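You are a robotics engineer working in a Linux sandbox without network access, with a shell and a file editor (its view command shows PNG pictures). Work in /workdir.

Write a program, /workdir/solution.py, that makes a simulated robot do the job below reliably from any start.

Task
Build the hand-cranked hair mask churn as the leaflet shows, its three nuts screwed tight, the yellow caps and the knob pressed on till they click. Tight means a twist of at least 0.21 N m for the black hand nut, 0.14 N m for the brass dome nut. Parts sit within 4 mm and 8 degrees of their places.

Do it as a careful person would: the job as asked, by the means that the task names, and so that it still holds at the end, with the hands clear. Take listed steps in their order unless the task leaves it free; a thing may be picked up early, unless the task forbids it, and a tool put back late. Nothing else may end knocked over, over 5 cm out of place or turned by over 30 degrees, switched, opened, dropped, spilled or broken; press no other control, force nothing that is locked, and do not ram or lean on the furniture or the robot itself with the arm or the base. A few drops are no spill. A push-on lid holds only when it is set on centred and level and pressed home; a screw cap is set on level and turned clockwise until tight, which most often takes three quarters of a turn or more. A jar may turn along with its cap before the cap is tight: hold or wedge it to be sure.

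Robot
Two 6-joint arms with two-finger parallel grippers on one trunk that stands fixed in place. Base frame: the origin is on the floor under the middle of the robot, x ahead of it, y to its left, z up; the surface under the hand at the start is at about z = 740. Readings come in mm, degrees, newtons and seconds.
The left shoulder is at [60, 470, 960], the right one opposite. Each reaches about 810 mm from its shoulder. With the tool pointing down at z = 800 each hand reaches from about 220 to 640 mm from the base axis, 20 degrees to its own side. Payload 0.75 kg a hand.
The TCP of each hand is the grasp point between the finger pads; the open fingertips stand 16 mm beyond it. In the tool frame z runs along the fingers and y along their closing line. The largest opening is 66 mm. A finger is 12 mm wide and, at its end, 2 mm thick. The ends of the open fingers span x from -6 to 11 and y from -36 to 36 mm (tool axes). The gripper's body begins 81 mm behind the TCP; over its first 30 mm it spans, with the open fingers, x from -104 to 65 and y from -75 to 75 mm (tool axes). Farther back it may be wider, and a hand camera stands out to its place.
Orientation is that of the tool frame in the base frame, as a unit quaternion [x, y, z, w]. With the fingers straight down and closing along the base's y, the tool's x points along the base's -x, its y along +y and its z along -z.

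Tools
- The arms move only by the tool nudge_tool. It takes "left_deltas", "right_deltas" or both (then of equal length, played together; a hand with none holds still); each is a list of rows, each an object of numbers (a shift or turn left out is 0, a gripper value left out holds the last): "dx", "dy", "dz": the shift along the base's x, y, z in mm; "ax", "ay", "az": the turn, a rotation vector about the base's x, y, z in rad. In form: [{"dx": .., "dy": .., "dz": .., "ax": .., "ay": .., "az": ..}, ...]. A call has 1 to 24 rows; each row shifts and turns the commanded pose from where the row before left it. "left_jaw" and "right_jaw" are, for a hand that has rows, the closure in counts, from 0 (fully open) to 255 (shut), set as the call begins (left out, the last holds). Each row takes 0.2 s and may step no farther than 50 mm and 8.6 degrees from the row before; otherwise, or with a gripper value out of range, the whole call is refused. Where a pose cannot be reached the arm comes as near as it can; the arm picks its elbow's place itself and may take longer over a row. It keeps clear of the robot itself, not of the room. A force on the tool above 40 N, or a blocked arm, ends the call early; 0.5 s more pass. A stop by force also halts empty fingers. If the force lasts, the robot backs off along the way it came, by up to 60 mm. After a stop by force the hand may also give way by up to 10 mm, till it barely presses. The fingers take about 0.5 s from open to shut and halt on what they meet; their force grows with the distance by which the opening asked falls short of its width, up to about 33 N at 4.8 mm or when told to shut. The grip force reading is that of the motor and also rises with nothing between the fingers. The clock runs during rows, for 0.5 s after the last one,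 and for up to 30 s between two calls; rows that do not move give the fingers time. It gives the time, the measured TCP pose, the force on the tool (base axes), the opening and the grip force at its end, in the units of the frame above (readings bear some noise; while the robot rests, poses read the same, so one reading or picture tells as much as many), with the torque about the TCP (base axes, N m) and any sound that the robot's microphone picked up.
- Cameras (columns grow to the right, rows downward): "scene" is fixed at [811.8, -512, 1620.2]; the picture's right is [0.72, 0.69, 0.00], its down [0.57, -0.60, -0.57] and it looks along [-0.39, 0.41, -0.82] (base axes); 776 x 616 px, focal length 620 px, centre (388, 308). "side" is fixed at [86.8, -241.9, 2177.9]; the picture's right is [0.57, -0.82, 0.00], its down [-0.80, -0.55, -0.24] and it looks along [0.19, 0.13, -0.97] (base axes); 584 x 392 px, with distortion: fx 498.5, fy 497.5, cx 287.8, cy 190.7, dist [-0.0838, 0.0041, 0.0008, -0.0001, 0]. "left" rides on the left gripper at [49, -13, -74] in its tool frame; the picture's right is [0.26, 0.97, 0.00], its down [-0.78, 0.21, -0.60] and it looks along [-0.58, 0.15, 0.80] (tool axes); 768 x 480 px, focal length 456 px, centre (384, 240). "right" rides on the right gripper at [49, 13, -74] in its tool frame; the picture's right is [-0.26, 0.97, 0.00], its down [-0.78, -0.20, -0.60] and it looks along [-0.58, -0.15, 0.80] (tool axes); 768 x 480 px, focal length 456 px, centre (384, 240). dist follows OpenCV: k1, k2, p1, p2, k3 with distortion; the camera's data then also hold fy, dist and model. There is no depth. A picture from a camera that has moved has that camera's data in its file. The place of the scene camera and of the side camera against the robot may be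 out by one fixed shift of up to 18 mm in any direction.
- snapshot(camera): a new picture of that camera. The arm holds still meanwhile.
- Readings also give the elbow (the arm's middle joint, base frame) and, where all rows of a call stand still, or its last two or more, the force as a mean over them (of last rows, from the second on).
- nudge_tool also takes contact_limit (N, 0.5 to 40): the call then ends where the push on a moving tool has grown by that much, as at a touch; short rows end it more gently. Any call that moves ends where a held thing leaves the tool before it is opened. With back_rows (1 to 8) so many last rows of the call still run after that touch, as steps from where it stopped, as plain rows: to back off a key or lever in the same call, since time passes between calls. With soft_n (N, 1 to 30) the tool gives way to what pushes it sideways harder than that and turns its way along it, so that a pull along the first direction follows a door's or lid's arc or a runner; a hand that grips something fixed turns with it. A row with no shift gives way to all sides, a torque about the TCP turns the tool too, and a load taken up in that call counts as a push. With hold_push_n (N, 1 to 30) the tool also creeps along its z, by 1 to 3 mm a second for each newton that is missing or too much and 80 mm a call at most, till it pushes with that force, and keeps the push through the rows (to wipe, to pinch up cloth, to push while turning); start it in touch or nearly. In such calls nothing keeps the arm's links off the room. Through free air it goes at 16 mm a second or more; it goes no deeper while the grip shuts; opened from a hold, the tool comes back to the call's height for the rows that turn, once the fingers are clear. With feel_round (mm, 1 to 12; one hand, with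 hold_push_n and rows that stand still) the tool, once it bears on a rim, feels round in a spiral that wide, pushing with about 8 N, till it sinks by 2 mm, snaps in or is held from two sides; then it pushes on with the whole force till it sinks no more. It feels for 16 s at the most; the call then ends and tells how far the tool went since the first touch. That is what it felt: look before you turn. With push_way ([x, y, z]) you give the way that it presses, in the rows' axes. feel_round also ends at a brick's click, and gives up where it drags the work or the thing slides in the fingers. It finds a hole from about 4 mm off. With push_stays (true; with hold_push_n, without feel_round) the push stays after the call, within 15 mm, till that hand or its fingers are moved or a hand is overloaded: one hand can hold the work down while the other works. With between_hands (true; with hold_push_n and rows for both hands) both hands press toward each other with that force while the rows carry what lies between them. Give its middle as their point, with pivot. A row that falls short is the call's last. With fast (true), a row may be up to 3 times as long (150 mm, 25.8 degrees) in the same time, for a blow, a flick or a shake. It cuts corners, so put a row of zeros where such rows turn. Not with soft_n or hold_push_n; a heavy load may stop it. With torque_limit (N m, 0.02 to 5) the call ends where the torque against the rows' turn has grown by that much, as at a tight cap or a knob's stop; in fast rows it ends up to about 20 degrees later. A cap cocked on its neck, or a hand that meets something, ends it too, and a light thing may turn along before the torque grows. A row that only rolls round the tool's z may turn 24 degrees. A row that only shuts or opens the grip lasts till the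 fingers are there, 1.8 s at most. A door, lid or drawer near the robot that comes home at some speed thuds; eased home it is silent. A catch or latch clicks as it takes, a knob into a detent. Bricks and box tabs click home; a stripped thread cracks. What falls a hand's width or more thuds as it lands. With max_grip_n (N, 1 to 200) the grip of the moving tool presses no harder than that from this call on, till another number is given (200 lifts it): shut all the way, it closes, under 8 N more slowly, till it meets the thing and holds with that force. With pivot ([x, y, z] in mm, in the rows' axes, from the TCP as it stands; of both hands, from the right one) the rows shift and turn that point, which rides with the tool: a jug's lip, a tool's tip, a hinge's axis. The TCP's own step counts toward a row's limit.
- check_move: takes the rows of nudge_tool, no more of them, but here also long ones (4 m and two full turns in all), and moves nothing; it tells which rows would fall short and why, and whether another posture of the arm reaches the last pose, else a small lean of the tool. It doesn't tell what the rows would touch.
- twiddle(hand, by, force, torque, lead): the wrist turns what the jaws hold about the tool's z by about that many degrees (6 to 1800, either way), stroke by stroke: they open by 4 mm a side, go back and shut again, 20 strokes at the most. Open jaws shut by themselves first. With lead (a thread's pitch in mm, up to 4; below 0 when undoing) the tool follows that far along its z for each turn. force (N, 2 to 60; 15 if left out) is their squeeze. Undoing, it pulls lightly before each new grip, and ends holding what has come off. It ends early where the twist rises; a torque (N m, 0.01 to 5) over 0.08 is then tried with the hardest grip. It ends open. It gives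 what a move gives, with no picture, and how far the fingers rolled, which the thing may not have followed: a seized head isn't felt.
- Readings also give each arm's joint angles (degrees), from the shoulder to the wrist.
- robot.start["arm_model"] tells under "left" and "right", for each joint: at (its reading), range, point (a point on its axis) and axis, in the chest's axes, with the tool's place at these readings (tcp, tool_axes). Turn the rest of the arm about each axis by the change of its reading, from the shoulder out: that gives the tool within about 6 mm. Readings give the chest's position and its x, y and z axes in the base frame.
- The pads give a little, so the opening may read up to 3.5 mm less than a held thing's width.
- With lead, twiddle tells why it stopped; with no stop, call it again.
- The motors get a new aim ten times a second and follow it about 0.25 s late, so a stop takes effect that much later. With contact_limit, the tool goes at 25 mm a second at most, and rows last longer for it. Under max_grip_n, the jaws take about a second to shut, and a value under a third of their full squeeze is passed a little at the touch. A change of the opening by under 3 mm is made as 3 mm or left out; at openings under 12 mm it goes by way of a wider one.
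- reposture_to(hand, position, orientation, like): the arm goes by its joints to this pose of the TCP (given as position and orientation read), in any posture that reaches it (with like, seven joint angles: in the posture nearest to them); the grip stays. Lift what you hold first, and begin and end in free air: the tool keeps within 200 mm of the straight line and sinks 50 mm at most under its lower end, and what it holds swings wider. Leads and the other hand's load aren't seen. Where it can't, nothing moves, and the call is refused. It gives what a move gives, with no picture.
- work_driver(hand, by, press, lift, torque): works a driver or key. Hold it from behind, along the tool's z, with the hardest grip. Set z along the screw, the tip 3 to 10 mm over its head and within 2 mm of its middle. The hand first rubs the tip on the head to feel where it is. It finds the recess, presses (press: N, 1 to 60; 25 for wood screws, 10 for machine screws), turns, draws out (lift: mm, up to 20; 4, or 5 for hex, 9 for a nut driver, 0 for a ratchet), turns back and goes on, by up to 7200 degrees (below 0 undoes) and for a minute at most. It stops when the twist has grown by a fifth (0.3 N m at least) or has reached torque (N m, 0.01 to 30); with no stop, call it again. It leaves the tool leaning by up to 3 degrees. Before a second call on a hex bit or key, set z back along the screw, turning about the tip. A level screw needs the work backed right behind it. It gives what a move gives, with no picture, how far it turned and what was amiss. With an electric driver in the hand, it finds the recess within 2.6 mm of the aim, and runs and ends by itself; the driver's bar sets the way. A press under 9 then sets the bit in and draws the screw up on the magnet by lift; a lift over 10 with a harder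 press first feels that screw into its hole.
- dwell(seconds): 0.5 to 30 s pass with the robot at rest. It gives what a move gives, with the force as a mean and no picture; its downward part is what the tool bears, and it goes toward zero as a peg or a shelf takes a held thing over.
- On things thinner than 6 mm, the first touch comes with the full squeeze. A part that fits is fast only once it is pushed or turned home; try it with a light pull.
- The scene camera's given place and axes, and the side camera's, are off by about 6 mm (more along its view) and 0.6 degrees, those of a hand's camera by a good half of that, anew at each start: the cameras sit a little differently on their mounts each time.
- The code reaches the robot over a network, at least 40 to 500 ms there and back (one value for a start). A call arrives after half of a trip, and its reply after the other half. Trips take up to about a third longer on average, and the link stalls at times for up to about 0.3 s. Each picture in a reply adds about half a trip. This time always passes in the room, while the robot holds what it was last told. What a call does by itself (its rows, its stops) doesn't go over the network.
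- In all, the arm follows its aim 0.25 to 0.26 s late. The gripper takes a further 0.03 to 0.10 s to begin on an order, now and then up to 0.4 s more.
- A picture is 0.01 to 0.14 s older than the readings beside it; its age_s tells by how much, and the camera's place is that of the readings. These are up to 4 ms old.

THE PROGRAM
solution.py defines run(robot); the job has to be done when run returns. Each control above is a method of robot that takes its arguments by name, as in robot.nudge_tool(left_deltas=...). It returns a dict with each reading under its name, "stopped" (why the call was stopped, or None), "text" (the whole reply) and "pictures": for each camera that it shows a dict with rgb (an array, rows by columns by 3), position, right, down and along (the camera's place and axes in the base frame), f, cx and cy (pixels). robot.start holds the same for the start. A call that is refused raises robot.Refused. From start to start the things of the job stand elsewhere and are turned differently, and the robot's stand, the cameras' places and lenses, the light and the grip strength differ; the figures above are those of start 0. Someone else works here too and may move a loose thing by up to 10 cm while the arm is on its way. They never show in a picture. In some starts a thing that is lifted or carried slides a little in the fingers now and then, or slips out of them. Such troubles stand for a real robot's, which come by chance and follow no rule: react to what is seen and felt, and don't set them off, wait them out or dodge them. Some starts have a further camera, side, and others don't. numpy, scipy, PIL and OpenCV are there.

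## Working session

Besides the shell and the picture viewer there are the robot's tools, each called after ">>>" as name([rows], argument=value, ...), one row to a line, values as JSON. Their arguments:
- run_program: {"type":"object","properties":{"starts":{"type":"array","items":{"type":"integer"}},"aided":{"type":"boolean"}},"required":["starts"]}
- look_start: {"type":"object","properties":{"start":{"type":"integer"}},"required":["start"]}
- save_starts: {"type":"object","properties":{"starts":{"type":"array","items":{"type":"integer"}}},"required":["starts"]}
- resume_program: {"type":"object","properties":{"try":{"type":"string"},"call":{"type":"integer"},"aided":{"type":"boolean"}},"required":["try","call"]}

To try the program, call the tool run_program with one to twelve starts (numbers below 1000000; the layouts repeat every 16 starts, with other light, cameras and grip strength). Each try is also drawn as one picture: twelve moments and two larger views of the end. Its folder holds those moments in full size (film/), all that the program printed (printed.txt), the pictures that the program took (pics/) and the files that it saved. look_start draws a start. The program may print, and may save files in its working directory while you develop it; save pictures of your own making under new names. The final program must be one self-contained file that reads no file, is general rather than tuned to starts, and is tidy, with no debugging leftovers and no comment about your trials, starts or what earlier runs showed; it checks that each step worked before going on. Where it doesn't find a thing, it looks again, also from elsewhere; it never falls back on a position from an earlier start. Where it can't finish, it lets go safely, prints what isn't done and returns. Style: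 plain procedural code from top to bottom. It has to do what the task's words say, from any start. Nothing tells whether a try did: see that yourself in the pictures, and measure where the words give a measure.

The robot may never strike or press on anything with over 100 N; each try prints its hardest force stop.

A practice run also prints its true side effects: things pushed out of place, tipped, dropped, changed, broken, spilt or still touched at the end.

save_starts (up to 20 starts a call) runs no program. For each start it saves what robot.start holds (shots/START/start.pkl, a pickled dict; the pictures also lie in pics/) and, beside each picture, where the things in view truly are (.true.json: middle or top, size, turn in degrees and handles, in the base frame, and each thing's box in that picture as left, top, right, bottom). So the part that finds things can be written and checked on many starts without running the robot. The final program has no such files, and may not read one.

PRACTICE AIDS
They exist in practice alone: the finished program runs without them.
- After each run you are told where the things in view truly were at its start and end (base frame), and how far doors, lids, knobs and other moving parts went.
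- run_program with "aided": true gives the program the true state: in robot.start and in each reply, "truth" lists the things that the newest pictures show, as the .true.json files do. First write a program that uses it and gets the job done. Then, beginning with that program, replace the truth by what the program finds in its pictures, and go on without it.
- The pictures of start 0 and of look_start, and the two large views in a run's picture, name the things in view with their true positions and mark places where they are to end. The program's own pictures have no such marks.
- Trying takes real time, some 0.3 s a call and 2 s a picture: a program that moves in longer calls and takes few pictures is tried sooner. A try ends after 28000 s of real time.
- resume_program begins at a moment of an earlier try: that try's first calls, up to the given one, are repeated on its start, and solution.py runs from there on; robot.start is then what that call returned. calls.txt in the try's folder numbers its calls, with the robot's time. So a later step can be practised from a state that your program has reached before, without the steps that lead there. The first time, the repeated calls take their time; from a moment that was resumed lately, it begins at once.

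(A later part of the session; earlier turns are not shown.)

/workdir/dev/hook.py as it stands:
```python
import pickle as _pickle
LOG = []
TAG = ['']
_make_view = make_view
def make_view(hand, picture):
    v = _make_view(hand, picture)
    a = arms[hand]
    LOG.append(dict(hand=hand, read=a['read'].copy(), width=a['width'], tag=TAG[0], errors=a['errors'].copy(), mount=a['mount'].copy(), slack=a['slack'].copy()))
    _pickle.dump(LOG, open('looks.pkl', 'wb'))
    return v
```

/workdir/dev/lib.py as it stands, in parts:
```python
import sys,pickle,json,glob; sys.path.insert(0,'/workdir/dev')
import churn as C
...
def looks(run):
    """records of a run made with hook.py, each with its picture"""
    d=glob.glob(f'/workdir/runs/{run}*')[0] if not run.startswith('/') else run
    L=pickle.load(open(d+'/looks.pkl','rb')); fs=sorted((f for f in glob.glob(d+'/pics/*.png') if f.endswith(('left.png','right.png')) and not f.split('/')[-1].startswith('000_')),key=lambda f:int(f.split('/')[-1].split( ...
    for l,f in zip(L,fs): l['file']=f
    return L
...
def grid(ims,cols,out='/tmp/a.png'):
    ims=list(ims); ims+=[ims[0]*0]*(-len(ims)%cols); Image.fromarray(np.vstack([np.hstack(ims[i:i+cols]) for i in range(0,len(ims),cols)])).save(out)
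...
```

>>> run_program(starts=[96,97,98,99,100,101,102,103,104,105,106,107])

```text
start 96: the program ran to its end; ended at 96 s after 47 calls; force stops 0; side effects: none; picture: runs/012_start96/film.png
truly, at the start (base frame, mm): churn base middle [493.0, -90.0, 808.0], turned -90.0 degrees; enamel pot middle [550.0, 132.0, 783.0], turned -90.0 degrees; pivot bar middle [575.0, 382.0, 760.0], turned -171.0 degrees; wire paddle middle [428.0, 110.0, 800.0], turned -90.0 degrees; black sleeve middle [408.0, 260.0, 789.0], turned -90.0 degrees; brass bush middle [301.0, 92.0, 755.0], turned -146.0 degrees; small gear middle [595.0, -396.0, 754.0], turned 134.0 degrees; wire paddle middle [416.0, 389.0, 753.0], turned -169.0 degrees; black sleeve middle [343.0, 260.0, 789.0], turned -90.0 degrees; brass bush middle [288.0, 185.0, 751.0], turned -28.0 degrees; small gear middle [486.0, -400.0, 754.0], turned -90.0 degrees; green bridge middle [353.0, -90.0, 791.0], turned -90.0 degrees; steel collar middle [291.0, -276.0, 749.0], turned 91.0 degrees; big gear middle [590.0, -310.0, 770.0], turned 84.0 degrees; crank arm middle [446.0, -306.0, 761.0], turned 177.0 degrees; yellow shaft cap middle [447.0, -510.0, 747.0], turned -101.0 degrees
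truly, at the end (base frame, mm): churn base middle [493.0, -90.0, 808.0], turned -90.0 degrees; enamel pot middle [550.0, 132.0, 783.0], turned -90.0 degrees; pivot bar middle [575.0, 382.0, 760.0], turned -171.0 degrees; wire paddle middle [428.0, 110.0, 800.0], turned -90.0 degrees; black sleeve middle [408.0, 260.0, 789.0], turned -90.0 degrees; brass bush middle [301.0, 92.0, 755.0], turned -146.0 degrees; small gear middle [595.0, -396.0, 754.0], turned 134.0 degrees; wire paddle middle [416.0, 389.0, 753.0], turned -169.0 degrees; black sleeve middle [343.0, 260.0, 789.0], turned -90.0 degrees; brass bush middle [288.0, 185.0, 751.0], turned -28.0 degrees; small gear middle [486.0, -400.0, 754.0], turned -90.0 degrees; green bridge middle [353.0, -90.0, 791.0], turned -90.0 degrees; steel collar middle [291.0, -276.0, 749.0], turned 91.0 degrees; big gear middle [590.0, -310.0, 770.0], turned 84.0 degrees; crank arm middle [446.0, -306.0, 761.0], turned 177.0 degrees; yellow shaft cap middle [447.0, -510.0, 747.0], turned -101.0 degrees

start 97: the program ran to its end; ended at 105 s after 47 calls; force stops 0; side effects: none; picture: runs/012_start97/film.png
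truly, at the start (base frame, mm): churn base middle [493.0, 10.0, 808.0], turned -90.0 degrees; enamel pot middle [550.0, 232.0, 783.0], turned -90.0 degrees; pivot bar middle [435.0, 402.0, 768.0], turned -178.0 degrees; wire paddle middle [447.0, 187.0, 800.0], turned -49.0 degrees; black sleeve middle [408.0, 360.0, 789.0], turned -90.0 degrees; brass bush middle [369.0, 225.0, 755.0], turned 34.0 degrees; small gear middle [587.0, -359.0, 754.0], turned 159.0 degrees; wire paddle middle [615.0, 428.0, 792.0], turned -40.0 degrees; black sleeve middle [343.0, 360.0, 789.0], turned -90.0 degrees; brass bush middle [417.0, 298.0, 755.0], turned 119.0 degrees; small gear middle [457.0, -399.0, 752.0], turned -47.0 degrees; green bridge middle [353.0, 10.0, 791.0], turned -90.0 degrees; steel collar middle [484.0, -195.0, 752.0], turned 77.0 degrees; big gear middle [583.0, -204.0, 770.0], turned 151.0 degrees; crank arm middle [403.0, -195.0, 761.0], turned -90.0 degrees; yellow shaft cap middle [324.0, -403.0, 749.0], turned -4.0 degrees
truly, at the end (base frame, mm): churn base middle [493.0, 10.0, 808.0], turned -90.0 degrees; enamel pot middle [550.0, 232.0, 783.0], turned -90.0 degrees; pivot bar middle [435.0, 402.0, 768.0], turned -178.0 degrees; wire paddle middle [447.0, 187.0, 800.0], turned -49.0 degrees; black sleeve middle [408.0, 360.0, 789.0], turned -90.0 degrees; brass bush middle [369.0, 225.0, 755.0], turned 34.0 degrees; small gear middle [587.0, -359.0, 754.0], turned 159.0 degrees; wire paddle middle [615.0, 428.0, 792.0], turned -40.0 degrees; black sleeve middle [343.0, 360.0, 789.0], turned -90.0 degrees; brass bush middle [417.0, 298.0, 755.0], turned 119.0 degrees; small gear middle [457.0, -399.0, 752.0], turned -47.0 degrees; green bridge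 middle [353.0, 10.0, 791.0], turned -90.0 degrees; steel collar middle [484.0, -195.0, 752.0], turned 77.0 degrees; big gear middle [583.0, -204.0, 770.0], turned 151.0 degrees; crank arm middle [403.0, -195.0, 761.0], turned -90.0 degrees; yellow shaft cap middle [324.0, -403.0, 749.0], turned -4.0 degrees

start 98: the program ran to its end; ended at 107 s after 46 calls; force stops 0; side effects: none; picture: runs/012_start98/film.png
truly, at the start (base frame, mm): churn base middle [493.0, 10.0, 808.0], turned -90.0 degrees; enamel pot middle [564.0, 219.0, 783.0], turned -155.0 degrees; pivot bar middle [603.0, 408.0, 768.0], turned 16.0 degrees; wire paddle middle [341.0, 165.0, 800.0], turned -2.0 degrees; black sleeve middle [408.0, 360.0, 789.0], turned -90.0 degrees; brass bush middle [325.0, 224.0, 755.0], turned -72.0 degrees; small gear middle [483.0, -288.0, 754.0], turned -128.0 degrees; wire paddle middle [341.0, 441.0, 792.0], turned -174.0 degrees; black sleeve middle [343.0, 360.0, 789.0], turned -90.0 degrees; brass bush middle [551.0, 354.0, 755.0], turned 180.0 degrees; small gear middle [624.0, -389.0, 752.0], turned -6.0 degrees; green bridge middle [353.0, 10.0, 791.0], turned -90.0 degrees; steel collar middle [295.0, -35.0, 751.0], turned -144.0 degrees; big gear middle [522.0, -204.0, 770.0], turned -94.0 degrees; crank arm middle [403.0, -195.0, 761.0], turned -90.0 degrees; yellow shaft cap middle [534.0, -417.0, 747.0], turned -21.0 degrees
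truly, at the end (base frame, mm): churn base middle [493.0, 10.0, 808.0], turned -90.0 degrees; enamel pot middle [564.0, 219.0, 783.0], turned -155.0 degrees; pivot bar middle [603.0, 408.0, 768.0], turned 16.0 degrees; wire paddle middle [341.0, 165.0, 800.0], turned -2.0 degrees; black sleeve middle [408.0, 360.0, 789.0], turned -90.0 degrees; brass bush middle [325.0, 224.0, 755.0], turned -72.0 degrees; small gear middle [483.0, -288.0, 754.0], turned -128.0 degrees; wire paddle middle [341.0, 441.0, 792.0], turned -174.0 degrees; black sleeve middle [343.0, 360.0, 789.0], turned -90.0 degrees; brass bush middle [551.0, 354.0, 755.0], turned 180.0 degrees; small gear middle [624.0, -389.0, 752.0], turned -6.0 degrees; green bridge middle [353.0, 10.0, 791.0], turned -90.0 degrees; steel collar middle [295.0, -35.0, 751.0], turned -144.0 degrees; big gear middle [522.0, -204.0, 770.0], turned -94.0 degrees; crank arm middle [403.0, -195.0, 761.0], turned -90.0 degrees; yellow shaft cap middle [534.0, -417.0, 747.0], turned -21.0 degrees

start 99: the program ran to its end; ended at 108 s after 46 calls; force stops 0; side effects: none; picture: runs/012_start99/film.png
truly, at the start (base frame, mm): churn base middle [566.0, 24.0, 808.0], turned 115.0 degrees; enamel pot middle [600.0, 232.0, 783.0], turned -90.0 degrees; pivot bar middle [650.0, 381.0, 768.0], turned 118.0 degrees; wire paddle middle [462.0, 207.0, 800.0], turned 33.0 degrees; black sleeve middle [458.0, 360.0, 789.0], turned -90.0 degrees; brass bush middle [338.0, 192.0, 748.0], turned 150.0 degrees; small gear middle [618.0, -414.0, 746.0], turned 62.0 degrees; wire paddle middle [567.0, 339.0, 800.0], turned -24.0 degrees; black sleeve middle [393.0, 360.0, 789.0], turned -90.0 degrees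; brass bush middle [533.0, 403.0, 755.0], turned -167.0 degrees; small gear middle [449.0, -267.0, 754.0], turned -80.0 degrees; green bridge middle [403.0, 10.0, 791.0], turned -90.0 degrees; steel collar middle [380.0, -141.0, 752.0], turned -11.0 degrees; big gear middle [632.0, -226.0, 770.0], turned -132.0 degrees; crank arm middle [444.0, -190.0, 761.0], turned 78.0 degrees; yellow shaft cap middle [520.0, -385.0, 755.0], turned -46.0 degrees
truly, at the end (base frame, mm): churn base middle [566.0, 24.0, 808.0], turned 115.0 degrees; enamel pot middle [600.0, 232.0, 783.0], turned -90.0 degrees; pivot bar middle [650.0, 381.0, 768.0], turned 118.0 degrees; wire paddle middle [462.0, 207.0, 800.0], turned 33.0 degrees; black sleeve middle [458.0, 360.0, 789.0], turned -90.0 degrees; brass bush middle [338.0, 192.0, 748.0], turned 150.0 degrees; small gear middle [618.0, -414.0, 746.0], turned 62.0 degrees; wire paddle middle [567.0, 339.0, 800.0], turned -24.0 degrees; black sleeve middle [393.0, 360.0, 789.0], turned -90.0 degrees; brass bush middle [533.0, 403.0, 755.0], turned -167.0 degrees; small gear middle [449.0, -267.0, 754.0], turned -80.0 degrees; green bridge middle [403.0, 10.0, 791.0], turned -90.0 degrees; steel collar middle [380.0, -141.0, 752.0], turned -11.0 degrees; big gear middle [632.0, -226.0, 770.0], turned -132.0 degrees; crank arm middle [444.0, -190.0, 761.0], turned 78.0 degrees; yellow shaft cap middle [520.0, -385.0, 755.0], turned -46.0 degrees

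start 100: the program ran to its end; ended at 108 s after 46 calls; force stops 0; side effects: none; picture: runs/012_start100/film.png
truly, at the start (base frame, mm): churn base middle [493.0, -40.0, 808.0], turned -90.0 degrees; enamel pot middle [553.0, 168.0, 783.0], turned -102.0 degrees; pivot bar middle [600.0, 318.0, 768.0], turned 144.0 degrees; wire paddle middle [421.0, 142.0, 800.0], turned 94.0 degrees; black sleeve middle [408.0, 310.0, 789.0], turned -90.0 degrees; brass bush middle [291.0, 220.0, 751.0], turned 152.0 degrees; small gear middle [443.0, -384.0, 754.0], turned -25.0 degrees; wire paddle middle [388.0, 391.0, 792.0], turned 152.0 degrees; black sleeve middle [343.0, 310.0, 789.0], turned -90.0 degrees; brass bush middle [476.0, 296.0, 755.0], turned -22.0 degrees; small gear middle [339.0, -473.0, 746.0], turned 178.0 degrees; green bridge middle [353.0, -40.0, 791.0], turned -90.0 degrees; steel collar middle [454.0, -268.0, 752.0], turned -180.0 degrees; big gear middle [558.0, -245.0, 770.0], turned -90.0 degrees; crank arm middle [403.0, -245.0, 761.0], turned -90.0 degrees; yellow shaft cap middle [280.0, -402.0, 749.0], turned 90.0 degrees
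truly, at the end (base frame, mm): churn base middle [493.0, -40.0, 808.0], turned -90.0 degrees; enamel pot middle [553.0, 168.0, 783.0], turned -102.0 degrees; pivot bar middle [600.0, 318.0, 768.0], turned 144.0 degrees; wire paddle middle [421.0, 142.0, 800.0], turned 94.0 degrees; black sleeve middle [408.0, 310.0, 789.0], turned -90.0 degrees; brass bush middle [291.0, 220.0, 751.0], turned 152.0 degrees; small gear middle [443.0, -384.0, 754.0], turned -25.0 degrees; wire paddle middle [388.0, 391.0, 792.0], turned 152.0 degrees; black sleeve middle [343.0, 310.0, 789.0], turned -90.0 degrees; brass bush middle [476.0, 296.0, 755.0], turned -22.0 degrees; small gear middle [339.0, -473.0, 746.0], turned 178.0 degrees; green bridge middle [353.0, -40.0, 791.0], turned -90.0 degrees; steel collar middle [454.0, -268.0, 752.0], turned -180.0 degrees; big gear middle [558.0, -245.0, 770.0], turned -90.0 degrees; crank arm middle [403.0, -245.0, 761.0], turned -90.0 degrees; yellow shaft cap middle [280.0, -402.0, 749.0], turned 90.0 degrees

start 101: the program ran to its end; ended at 99 s after 46 calls; force stops 0; side effects: none; picture: runs/012_start101/film.png
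truly, at the start (base frame, mm): churn base middle [493.0, 10.0, 808.0], turned -90.0 degrees; enamel pot middle [550.0, 232.0, 783.0], turned -90.0 degrees; pivot bar middle [577.0, 434.0, 765.0], turned -58.0 degrees; wire paddle middle [417.0, 180.0, 800.0], turned 151.0 degrees; black sleeve middle [408.0, 360.0, 789.0], turned -90.0 degrees; brass bush middle [287.0, 216.0, 751.0], turned 172.0 degrees; small gear middle [512.0, -416.0, 746.0], turned 16.0 degrees; wire paddle middle [475.0, 369.0, 800.0], turned 96.0 degrees; black sleeve middle [343.0, 360.0, 789.0], turned -90.0 degrees; brass bush middle [306.0, 283.0, 755.0], turned -168.0 degrees; small gear middle [605.0, -369.0, 754.0], turned -176.0 degrees; green bridge middle [353.0, 10.0, 791.0], turned -90.0 degrees; steel collar middle [493.0, -244.0, 752.0], turned -144.0 degrees; big gear middle [558.0, -195.0, 770.0], turned -90.0 degrees; crank arm middle [451.0, -182.0, 761.0], turned -163.0 degrees; yellow shaft cap middle [357.0, -373.0, 755.0], turned 116.0 degrees
truly, at the end (base frame, mm): churn base middle [493.0, 10.0, 808.0], turned -90.0 degrees; enamel pot middle [550.0, 232.0, 783.0], turned -90.0 degrees; pivot bar middle [577.0, 434.0, 765.0], turned -58.0 degrees; wire paddle middle [417.0, 180.0, 800.0], turned 151.0 degrees; black sleeve middle [408.0, 360.0, 789.0], turned -90.0 degrees; brass bush middle [287.0, 216.0, 751.0], turned 172.0 degrees; small gear middle [512.0, -416.0, 746.0], turned 16.0 degrees; wire paddle middle [475.0, 369.0, 800.0], turned 96.0 degrees; black sleeve middle [343.0, 360.0, 789.0], turned -90.0 degrees; brass bush middle [306.0, 283.0, 755.0], turned -168.0 degrees; small gear middle [605.0, -369.0, 754.0], turned -176.0 degrees; green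 bridge middle [353.0, 10.0, 791.0], turned -90.0 degrees; steel collar middle [493.0, -244.0, 752.0], turned -144.0 degrees; big gear middle [558.0, -195.0, 770.0], turned -90.0 degrees; crank arm middle [451.0, -182.0, 761.0], turned -163.0 degrees; yellow shaft cap middle [357.0, -373.0, 755.0], turned 116.0 degrees

start 102: the program ran to its end; ended at 106 s after 46 calls; force stops 0; side effects: none; picture: runs/012_start102/film.png
truly, at the start (base frame, mm): churn base middle [493.0, 10.0, 808.0], turned -90.0 degrees; enamel pot middle [550.0, 232.0, 783.0], turned -90.0 degrees; pivot bar middle [568.0, 378.0, 768.0], turned -75.0 degrees; wire paddle middle [416.0, 174.0, 800.0], turned 15.0 degrees; black sleeve middle [408.0, 360.0, 789.0], turned -90.0 degrees; brass bush middle [317.0, 216.0, 755.0], turned -157.0 degrees; small gear middle [322.0, -425.0, 746.0], turned 100.0 degrees; wire paddle middle [362.0, 497.0, 753.0], turned -7.0 degrees; black sleeve middle [343.0, 360.0, 789.0], turned -90.0 degrees; brass bush middle [444.0, 429.0, 748.0], turned 156.0 degrees; small gear middle [466.0, -363.0, 754.0], turned -5.0 degrees; green bridge middle [353.0, 10.0, 791.0], turned -90.0 degrees; steel collar middle [470.0, -180.0, 752.0], turned -90.0 degrees; big gear middle [558.0, -180.0, 770.0], turned 121.0 degrees; crank arm middle [392.0, -214.0, 761.0], turned 73.0 degrees; yellow shaft cap middle [541.0, -281.0, 755.0], turned -133.0 degrees
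truly, at the end (base frame, mm): churn base middle [493.0, 10.0, 808.0], turned -90.0 degrees; enamel pot middle [550.0, 232.0, 783.0], turned -90.0 degrees; pivot bar middle [568.0, 378.0, 768.0], turned -75.0 degrees; wire paddle middle [416.0, 174.0, 800.0], turned 15.0 degrees; black sleeve middle [408.0, 360.0, 789.0], turned -90.0 degrees; brass bush middle [317.0, 216.0, 755.0], turned -157.0 degrees; small gear middle [322.0, -425.0, 746.0], turned 100.0 degrees; wire paddle middle [362.0, 497.0, 753.0], turned -7.0 degrees; black sleeve middle [343.0, 360.0, 789.0], turned -90.0 degrees; brass bush middle [444.0, 429.0, 748.0], turned 156.0 degrees; small gear middle [466.0, -363.0, 754.0], turned -5.0 degrees; green bridge middle [353.0, 10.0, 791.0], turned -90.0 degrees; steel collar middle [470.0, -180.0, 752.0], turned -90.0 degrees; big gear middle [558.0, -180.0, 770.0], turned 121.0 degrees; crank arm middle [392.0, -214.0, 761.0], turned 73.0 degrees; yellow shaft cap middle [541.0, -281.0, 755.0], turned -133.0 degrees

start 103: the program ran to its end; ended at 99 s after 46 calls; force stops 0; side effects: none; picture: runs/012_start103/film.png
truly, at the start (base frame, mm): churn base middle [565.0, -44.0, 808.0], turned -109.0 degrees; enamel pot middle [600.0, 182.0, 783.0], turned -90.0 degrees; pivot bar middle [646.0, 337.0, 768.0], turned -80.0 degrees; wire paddle middle [404.0, 156.0, 800.0], turned -180.0 degrees; black sleeve middle [458.0, 310.0, 789.0], turned -90.0 degrees; brass bush middle [339.0, -53.0, 751.0], turned 87.0 degrees; small gear middle [664.0, -398.0, 754.0], turned 127.0 degrees; wire paddle middle [523.0, 385.0, 792.0], turned 37.0 degrees; black sleeve middle [393.0, 310.0, 789.0], turned -90.0 degrees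; brass bush middle [360.0, 266.0, 755.0], turned -37.0 degrees; small gear middle [532.0, -419.0, 754.0], turned 94.0 degrees; green bridge middle [403.0, -40.0, 791.0], turned -90.0 degrees; steel collar middle [344.0, -210.0, 750.0], turned 116.0 degrees; big gear middle [608.0, -245.0, 770.0], turned -90.0 degrees; crank arm middle [453.0, -245.0, 761.0], turned -90.0 degrees; yellow shaft cap middle [435.0, -389.0, 755.0], turned -32.0 degrees
truly, at the end (base frame, mm): churn base middle [565.0, -44.0, 808.0], turned -109.0 degrees; enamel pot middle [600.0, 182.0, 783.0], turned -90.0 degrees; pivot bar middle [646.0, 337.0, 768.0], turned -80.0 degrees; wire paddle middle [404.0, 156.0, 800.0], turned -180.0 degrees; black sleeve middle [458.0, 310.0, 789.0], turned -90.0 degrees; brass bush middle [339.0, -53.0, 751.0], turned 87.0 degrees; small gear middle [664.0, -398.0, 754.0], turned 127.0 degrees; wire paddle middle [523.0, 385.0, 792.0], turned 37.0 degrees; black sleeve middle [393.0, 310.0, 789.0], turned -90.0 degrees; brass bush middle [360.0, 266.0, 755.0], turned -37.0 degrees; small gear middle [532.0, -419.0, 754.0], turned 94.0 degrees; green bridge middle [403.0, -40.0, 791.0], turned -90.0 degrees; steel collar middle [344.0, -210.0, 750.0], turned 116.0 degrees; big gear middle [608.0, -245.0, 770.0], turned -90.0 degrees; crank arm middle [453.0, -245.0, 761.0], turned -90.0 degrees; yellow shaft cap middle [435.0, -389.0, 755.0], turned -32.0 degrees

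start 104: the program ran to its end; ended at 94 s after 46 calls; force stops 0; side effects: none; picture: runs/012_start104/film.png
truly, at the start (base frame, mm): churn base middle [493.0, -90.0, 808.0], turned -90.0 degrees; enamel pot middle [550.0, 132.0, 783.0], turned -90.0 degrees; pivot bar middle [602.0, 297.0, 768.0], turned 162.0 degrees; wire paddle middle [404.0, 99.0, 800.0], turned 20.0 degrees; black sleeve middle [408.0, 260.0, 789.0], turned -90.0 degrees; brass bush middle [312.0, 91.0, 755.0], turned 52.0 degrees; small gear middle [593.0, -443.0, 754.0], turned -92.0 degrees; wire paddle middle [297.0, 321.0, 792.0], turned -24.0 degrees; black sleeve middle [343.0, 260.0, 789.0], turned -90.0 degrees; brass bush middle [395.0, 307.0, 755.0], turned 135.0 degrees; small gear middle [450.0, -404.0, 754.0], turned 24.0 degrees; green bridge middle [353.0, -90.0, 791.0], turned -90.0 degrees; steel collar middle [449.0, -338.0, 752.0], turned 64.0 degrees; big gear middle [592.0, -312.0, 770.0], turned -109.0 degrees; crank arm middle [403.0, -295.0, 761.0], turned -90.0 degrees; yellow shaft cap middle [464.0, -511.0, 747.0], turned 88.0 degrees
truly, at the end (base frame, mm): churn base middle [493.0, -90.0, 808.0], turned -90.0 degrees; enamel pot middle [550.0, 132.0, 783.0], turned -90.0 degrees; pivot bar middle [602.0, 297.0, 768.0], turned 162.0 degrees; wire paddle middle [404.0, 99.0, 800.0], turned 20.0 degrees; black sleeve middle [408.0, 260.0, 789.0], turned -90.0 degrees; brass bush middle [312.0, 91.0, 755.0], turned 52.0 degrees; small gear middle [593.0, -443.0, 754.0], turned -92.0 degrees; wire paddle middle [297.0, 321.0, 792.0], turned -24.0 degrees; black sleeve middle [343.0, 260.0, 789.0], turned -90.0 degrees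; brass bush middle [395.0, 307.0, 755.0], turned 135.0 degrees; small gear middle [450.0, -404.0, 754.0], turned 24.0 degrees; green bridge middle [353.0, -90.0, 791.0], turned -90.0 degrees; steel collar middle [449.0, -338.0, 752.0], turned 64.0 degrees; big gear middle [592.0, -312.0, 770.0], turned -109.0 degrees; crank arm middle [403.0, -295.0, 761.0], turned -90.0 degrees; yellow shaft cap middle [464.0, -511.0, 747.0], turned 88.0 degrees

start 105: the program ran to its end; ended at 95 s after 46 calls; force stops 0; side effects: none; picture: runs/012_start105/film.png
truly, at the start (base frame, mm): churn base middle [454.0, -31.0, 808.0], turned -81.0 degrees; enamel pot middle [500.0, 182.0, 783.0], turned -90.0 degrees; pivot bar middle [408.0, 389.0, 760.0], turned -173.0 degrees; wire paddle middle [358.0, 148.0, 800.0], turned 158.0 degrees; black sleeve middle [358.0, 310.0, 789.0], turned -90.0 degrees; brass bush middle [268.0, 145.0, 755.0], turned 126.0 degrees; small gear middle [552.0, -413.0, 754.0], turned -64.0 degrees; wire paddle middle [499.0, 386.0, 792.0], turned 111.0 degrees; black sleeve middle [293.0, 310.0, 789.0], turned -90.0 degrees; brass bush middle [417.0, 295.0, 755.0], turned -87.0 degrees; small gear middle [485.0, -325.0, 754.0], turned -170.0 degrees; green bridge middle [314.0, -14.0, 791.0], turned -96.0 degrees; steel collar middle [575.0, -249.0, 749.0], turned 78.0 degrees; big gear middle [508.0, -245.0, 770.0], turned -90.0 degrees; crank arm middle [357.0, -234.0, 761.0], turned 96.0 degrees; yellow shaft cap middle [376.0, -426.0, 755.0], turned 135.0 degrees
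truly, at the end (base frame, mm): churn base middle [454.0, -31.0, 808.0], turned -81.0 degrees; enamel pot middle [500.0, 182.0, 783.0], turned -90.0 degrees; pivot bar middle [408.0, 389.0, 760.0], turned -173.0 degrees; wire paddle middle [358.0, 148.0, 800.0], turned 158.0 degrees; black sleeve middle [358.0, 310.0, 789.0], turned -90.0 degrees; brass bush middle [268.0, 145.0, 755.0], turned 126.0 degrees; small gear middle [552.0, -413.0, 754.0], turned -64.0 degrees; wire paddle middle [499.0, 386.0, 792.0], turned 111.0 degrees; black sleeve middle [293.0, 310.0, 789.0], turned -90.0 degrees; brass bush middle [417.0, 295.0, 755.0], turned -87.0 degrees; small gear middle [485.0, -325.0, 754.0], turned -170.0 degrees; green bridge middle [314.0, -14.0, 791.0], turned -96.0 degrees; steel collar middle [575.0, -249.0, 749.0], turned 78.0 degrees; big gear middle [508.0, -245.0, 770.0], turned -90.0 degrees; crank arm middle [357.0, -234.0, 761.0], turned 96.0 degrees; yellow shaft cap middle [376.0, -426.0, 755.0], turned 135.0 degrees

start 106: the program ran to its end; ended at 102 s after 46 calls; force stops 0; side effects: none; picture: runs/012_start106/film.png
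truly, at the start (base frame, mm): churn base middle [493.0, 10.0, 808.0], turned -90.0 degrees; enamel pot middle [550.0, 232.0, 783.0], turned -90.0 degrees; pivot bar middle [496.0, 365.0, 768.0], turned 64.0 degrees; wire paddle middle [396.0, 211.0, 800.0], turned 152.0 degrees; black sleeve middle [408.0, 360.0, 789.0], turned -90.0 degrees; brass bush middle [314.0, 264.0, 755.0], turned -104.0 degrees; small gear middle [597.0, -291.0, 754.0], turned -15.0 degrees; wire paddle middle [428.0, 285.0, 800.0], turned -90.0 degrees; black sleeve middle [343.0, 360.0, 789.0], turned -90.0 degrees; brass bush middle [369.0, 420.0, 748.0], turned 151.0 degrees; small gear middle [465.0, -325.0, 754.0], turned 106.0 degrees; green bridge middle [353.0, 10.0, 791.0], turned -90.0 degrees; steel collar middle [293.0, -112.0, 749.0], turned 71.0 degrees; big gear middle [581.0, -201.0, 770.0], turned -48.0 degrees; crank arm middle [420.0, -242.0, 761.0], turned 82.0 degrees; yellow shaft cap middle [482.0, -257.0, 755.0], turned -168.0 degrees
truly, at the end (base frame, mm): churn base middle [493.0, 10.0, 808.0], turned -90.0 degrees; enamel pot middle [550.0, 232.0, 783.0], turned -90.0 degrees; pivot bar middle [496.0, 365.0, 768.0], turned 64.0 degrees; wire paddle middle [396.0, 211.0, 800.0], turned 152.0 degrees; black sleeve middle [408.0, 360.0, 789.0], turned -90.0 degrees; brass bush middle [314.0, 264.0, 755.0], turned -104.0 degrees; small gear middle [597.0, -291.0, 754.0], turned -15.0 degrees; wire paddle middle [428.0, 285.0, 800.0], turned -90.0 degrees; black sleeve middle [343.0, 360.0, 789.0], turned -90.0 degrees; brass bush middle [369.0, 420.0, 748.0], turned 151.0 degrees; small gear middle [465.0, -325.0, 754.0], turned 106.0 degrees; green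 bridge middle [353.0, 10.0, 791.0], turned -90.0 degrees; steel collar middle [293.0, -112.0, 749.0], turned 71.0 degrees; big gear middle [581.0, -201.0, 770.0], turned -48.0 degrees; crank arm middle [420.0, -242.0, 761.0], turned 82.0 degrees; yellow shaft cap middle [482.0, -257.0, 755.0], turned -168.0 degrees

start 107: the program ran to its end; ended at 98 s after 46 calls; force stops 0; side effects: none; picture: runs/012_start107/film.png
truly, at the start (base frame, mm): churn base middle [493.0, 10.0, 808.0], turned -90.0 degrees; enamel pot middle [550.0, 232.0, 783.0], turned -90.0 degrees; pivot bar middle [326.0, 444.0, 765.0], turned -74.0 degrees; wire paddle middle [428.0, 210.0, 800.0], turned -90.0 degrees; black sleeve middle [408.0, 360.0, 789.0], turned -90.0 degrees; brass bush middle [320.0, 170.0, 755.0], turned -87.0 degrees; small gear middle [614.0, -303.0, 754.0], turned 8.0 degrees; wire paddle middle [358.0, 284.0, 800.0], turned -64.0 degrees; black sleeve middle [343.0, 360.0, 789.0], turned -90.0 degrees; brass bush middle [457.0, 429.0, 748.0], turned 22.0 degrees; small gear middle [559.0, -424.0, 746.0], turned 130.0 degrees; green bridge middle [348.0, -16.0, 791.0], turned -70.0 degrees; steel collar middle [492.0, -221.0, 752.0], turned -139.0 degrees; big gear middle [601.0, -228.0, 770.0], turned -7.0 degrees; crank arm middle [442.0, -212.0, 761.0], turned -93.0 degrees; yellow shaft cap middle [564.0, -355.0, 755.0], turned 82.0 degrees
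truly, at the end (base frame, mm): churn base middle [493.0, 10.0, 808.0], turned -90.0 degrees; enamel pot middle [550.0, 232.0, 783.0], turned -90.0 degrees; pivot bar middle [326.0, 444.0, 765.0], turned -74.0 degrees; wire paddle middle [428.0, 210.0, 800.0], turned -90.0 degrees; black sleeve middle [408.0, 360.0, 789.0], turned -90.0 degrees; brass bush middle [320.0, 170.0, 755.0], turned -87.0 degrees; small gear middle [614.0, -303.0, 754.0], turned 8.0 degrees; wire paddle middle [358.0, 284.0, 800.0], turned -64.0 degrees; black sleeve middle [343.0, 360.0, 789.0], turned -90.0 degrees; brass bush middle [457.0, 429.0, 748.0], turned 22.0 degrees; small gear middle [559.0, -424.0, 746.0], turned 130.0 degrees; green bridge middle [348.0, -16.0, 791.0], turned -70.0 degrees; steel collar middle [492.0, -221.0, 752.0], turned -139.0 degrees; big gear middle [601.0, -228.0, 770.0], turned -7.0 degrees; crank arm middle [442.0, -212.0, 761.0], turned -93.0 degrees; yellow shaft cap middle [564.0, -355.0, 755.0], turned 82.0 degrees
```

>>> run_program(starts=[1108,2109,3118,4127])

```text
start 1108: the program ran to its end; ended at 104 s after 47 calls; force stops 0; side effects: none; picture: runs/013_start1108/film.png
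truly, at the start (base frame, mm): churn base middle [493.0, -40.0, 808.0], turned -90.0 degrees; enamel pot middle [553.0, 168.0, 783.0], turned -102.0 degrees; pivot bar middle [600.0, 318.0, 768.0], turned 144.0 degrees; wire paddle middle [421.0, 142.0, 800.0], turned 93.0 degrees; black sleeve middle [408.0, 310.0, 789.0], turned -90.0 degrees; brass bush middle [291.0, 220.0, 751.0], turned 152.0 degrees; small gear middle [443.0, -384.0, 754.0], turned -26.0 degrees; wire paddle middle [388.0, 391.0, 792.0], turned 152.0 degrees; black sleeve middle [343.0, 310.0, 789.0], turned -90.0 degrees; brass bush middle [476.0, 296.0, 755.0], turned -22.0 degrees; small gear middle [339.0, -473.0, 746.0], turned 178.0 degrees; green bridge middle [353.0, -40.0, 791.0], turned -90.0 degrees; steel collar middle [454.0, -268.0, 752.0], turned -180.0 degrees; big gear middle [558.0, -245.0, 770.0], turned -90.0 degrees; crank arm middle [403.0, -245.0, 761.0], turned -90.0 degrees; yellow shaft cap middle [279.0, -402.0, 749.0], turned 90.0 degrees
truly, at the end (base frame, mm): churn base middle [493.0, -40.0, 808.0], turned -90.0 degrees; enamel pot middle [553.0, 168.0, 783.0], turned -102.0 degrees; pivot bar middle [600.0, 318.0, 768.0], turned 144.0 degrees; wire paddle middle [421.0, 142.0, 800.0], turned 93.0 degrees; black sleeve middle [408.0, 310.0, 789.0], turned -90.0 degrees; brass bush middle [291.0, 220.0, 751.0], turned 152.0 degrees; small gear middle [443.0, -384.0, 754.0], turned -26.0 degrees; wire paddle middle [388.0, 391.0, 792.0], turned 152.0 degrees; black sleeve middle [343.0, 310.0, 789.0], turned -90.0 degrees; brass bush middle [476.0, 296.0, 755.0], turned -22.0 degrees; small gear middle [339.0, -473.0, 746.0], turned 178.0 degrees; green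 bridge middle [353.0, -40.0, 791.0], turned -90.0 degrees; steel collar middle [454.0, -268.0, 752.0], turned -180.0 degrees; big gear middle [558.0, -245.0, 770.0], turned -90.0 degrees; crank arm middle [403.0, -245.0, 761.0], turned -90.0 degrees; yellow shaft cap middle [279.0, -402.0, 749.0], turned 90.0 degrees

start 2109: the program ran to its end; ended at 98 s after 46 calls; force stops 0; side effects: none; picture: runs/013_start2109/film.png
truly, at the start (base frame, mm): churn base middle [562.0, 29.0, 808.0], turned 92.0 degrees; enamel pot middle [550.0, 232.0, 783.0], turned -90.0 degrees; pivot bar middle [556.0, 377.0, 768.0], turned 86.0 degrees; wire paddle middle [389.0, 205.0, 800.0], turned 52.0 degrees; black sleeve middle [408.0, 360.0, 789.0], turned -90.0 degrees; brass bush middle [286.0, 106.0, 751.0], turned -113.0 degrees; small gear middle [492.0, -401.0, 752.0], turned 164.0 degrees; wire paddle middle [615.0, 368.0, 800.0], turned 95.0 degrees; black sleeve middle [343.0, 360.0, 789.0], turned -90.0 degrees; brass bush middle [492.0, 442.0, 748.0], turned 50.0 degrees; small gear middle [327.0, -319.0, 754.0], turned -85.0 degrees; green bridge middle [353.0, 10.0, 791.0], turned -90.0 degrees; steel collar middle [452.0, -191.0, 752.0], turned -72.0 degrees; big gear middle [559.0, -241.0, 770.0], turned 87.0 degrees; crank arm middle [399.0, -215.0, 761.0], turned 102.0 degrees; yellow shaft cap middle [617.0, -367.0, 755.0], turned 111.0 degrees
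truly, at the end (base frame, mm): churn base middle [562.0, 29.0, 808.0], turned 92.0 degrees; enamel pot middle [550.0, 232.0, 783.0], turned -90.0 degrees; pivot bar middle [556.0, 377.0, 768.0], turned 86.0 degrees; wire paddle middle [389.0, 205.0, 800.0], turned 52.0 degrees; black sleeve middle [408.0, 360.0, 789.0], turned -90.0 degrees; brass bush middle [286.0, 106.0, 751.0], turned -113.0 degrees; small gear middle [492.0, -401.0, 752.0], turned 164.0 degrees; wire paddle middle [615.0, 368.0, 800.0], turned 95.0 degrees; black sleeve middle [343.0, 360.0, 789.0], turned -90.0 degrees; brass bush middle [492.0, 442.0, 748.0], turned 50.0 degrees; small gear middle [327.0, -319.0, 754.0], turned -85.0 degrees; green bridge middle [353.0, 10.0, 791.0], turned -90.0 degrees; steel collar middle [452.0, -191.0, 752.0], turned -72.0 degrees; big gear middle [559.0, -241.0, 770.0], turned 87.0 degrees; crank arm middle [399.0, -215.0, 761.0], turned 102.0 degrees; yellow shaft cap middle [617.0, -367.0, 755.0], turned 111.0 degrees

start 3118: the program ran to its end; ended at 96 s after 46 calls; force stops 0; side effects: none; picture: runs/013_start3118/film.png
truly, at the start (base frame, mm): churn base middle [469.0, -35.0, 808.0], turned -89.0 degrees; enamel pot middle [550.0, 182.0, 783.0], turned -90.0 degrees; pivot bar middle [535.0, 356.0, 768.0], turned -5.0 degrees; wire paddle middle [395.0, 157.0, 800.0], turned -34.0 degrees; black sleeve middle [408.0, 310.0, 789.0], turned -90.0 degrees; brass bush middle [331.0, 128.0, 755.0], turned -2.0 degrees; small gear middle [584.0, -377.0, 754.0], turned 44.0 degrees; wire paddle middle [488.0, 290.0, 800.0], turned -110.0 degrees; black sleeve middle [343.0, 310.0, 789.0], turned -90.0 degrees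; brass bush middle [299.0, 381.0, 748.0], turned -34.0 degrees; small gear middle [553.0, -465.0, 746.0], turned 89.0 degrees; green bridge middle [353.0, -40.0, 791.0], turned -90.0 degrees; steel collar middle [470.0, -230.0, 752.0], turned -90.0 degrees; big gear middle [558.0, -245.0, 770.0], turned -90.0 degrees; crank arm middle [452.0, -283.0, 761.0], turned 158.0 degrees; yellow shaft cap middle [380.0, -321.0, 755.0], turned -42.0 degrees
truly, at the end (base frame, mm): churn base middle [469.0, -35.0, 808.0], turned -89.0 degrees; enamel pot middle [550.0, 182.0, 783.0], turned -90.0 degrees; pivot bar middle [535.0, 356.0, 768.0], turned -5.0 degrees; wire paddle middle [395.0, 157.0, 800.0], turned -34.0 degrees; black sleeve middle [408.0, 310.0, 789.0], turned -90.0 degrees; brass bush middle [331.0, 128.0, 755.0], turned -2.0 degrees; small gear middle [584.0, -377.0, 754.0], turned 44.0 degrees; wire paddle middle [488.0, 290.0, 800.0], turned -110.0 degrees; black sleeve middle [343.0, 310.0, 789.0], turned -90.0 degrees; brass bush middle [299.0, 381.0, 748.0], turned -34.0 degrees; small gear middle [553.0, -465.0, 746.0], turned 89.0 degrees; green bridge middle [353.0, -40.0, 791.0], turned -90.0 degrees; steel collar middle [470.0, -230.0, 752.0], turned -90.0 degrees; big gear middle [558.0, -245.0, 770.0], turned -90.0 degrees; crank arm middle [452.0, -283.0, 761.0], turned 158.0 degrees; yellow shaft cap middle [380.0, -321.0, 755.0], turned -42.0 degrees

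start 4127: the program ran to its end; ended at 100 s after 46 calls; force stops 0; side effects: none; picture: runs/013_start4127/film.png
truly, at the start (base frame, mm): churn base middle [493.0, 10.0, 808.0], turned -90.0 degrees; enamel pot middle [486.0, 231.0, 783.0], turned 125.0 degrees; pivot bar middle [308.0, 427.0, 766.0], turned 140.0 degrees; wire paddle middle [312.0, 261.0, 800.0], turned -61.0 degrees; black sleeve middle [408.0, 360.0, 789.0], turned -90.0 degrees; brass bush middle [279.0, 194.0, 753.0], turned -97.0 degrees; small gear middle [325.0, -257.0, 754.0], turned 4.0 degrees; wire paddle middle [608.0, 439.0, 792.0], turned 168.0 degrees; black sleeve middle [343.0, 360.0, 789.0], turned -90.0 degrees; brass bush middle [497.0, 401.0, 755.0], turned 93.0 degrees; small gear middle [553.0, -353.0, 754.0], turned -25.0 degrees; green bridge middle [348.0, 24.0, 791.0], turned -99.0 degrees; steel collar middle [489.0, -208.0, 752.0], turned -103.0 degrees; big gear middle [593.0, -199.0, 770.0], turned 105.0 degrees; crank arm middle [403.0, -195.0, 761.0], turned -90.0 degrees; yellow shaft cap middle [587.0, -417.0, 747.0], turned -49.0 degrees
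truly, at the end (base frame, mm): churn base middle [493.0, 10.0, 808.0], turned -90.0 degrees; enamel pot middle [486.0, 231.0, 783.0], turned 125.0 degrees; pivot bar middle [308.0, 427.0, 766.0], turned 140.0 degrees; wire paddle middle [312.0, 261.0, 800.0], turned -61.0 degrees; black sleeve middle [408.0, 360.0, 789.0], turned -90.0 degrees; brass bush middle [279.0, 194.0, 753.0], turned -97.0 degrees; small gear middle [325.0, -257.0, 754.0], turned 4.0 degrees; wire paddle middle [608.0, 439.0, 792.0], turned 168.0 degrees; black sleeve middle [343.0, 360.0, 789.0], turned -90.0 degrees; brass bush middle [497.0, 401.0, 755.0], turned 93.0 degrees; small gear middle [553.0, -353.0, 754.0], turned -25.0 degrees; green bridge middle [348.0, 24.0, 791.0], turned -99.0 degrees; steel collar middle [489.0, -208.0, 752.0], turned -103.0 degrees; big gear middle [593.0, -199.0, 770.0], turned 105.0 degrees; crank arm middle [403.0, -195.0, 761.0], turned -90.0 degrees; yellow shaft cap middle [587.0, -417.0, 747.0], turned -49.0 degrees
```

```bash
cd /workdir && cat > /tmp/v.py <<'E'
import sys,os; sys.path.insert(0,'/workdir/dev')
from lib import *
R=sorted(glob.glob('/workdir/runs/012_*')+glob.glob('/workdir/runs/013_*'))
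ims=[]
for r in R:
    L=looks(r); im=cv2.resize(np.array(Image.open(L[1]['file']).convert('RGB')),None,fx=.55,fy=.55,interpolation=cv2.INTER_AREA); cv2.putText(im,r[-9:],(2,14),0,.5,(255,255,0),1); ims.append(im)
grid(ims,4)
E
python3 /tmp/v.py
```

```text
(no output)
```

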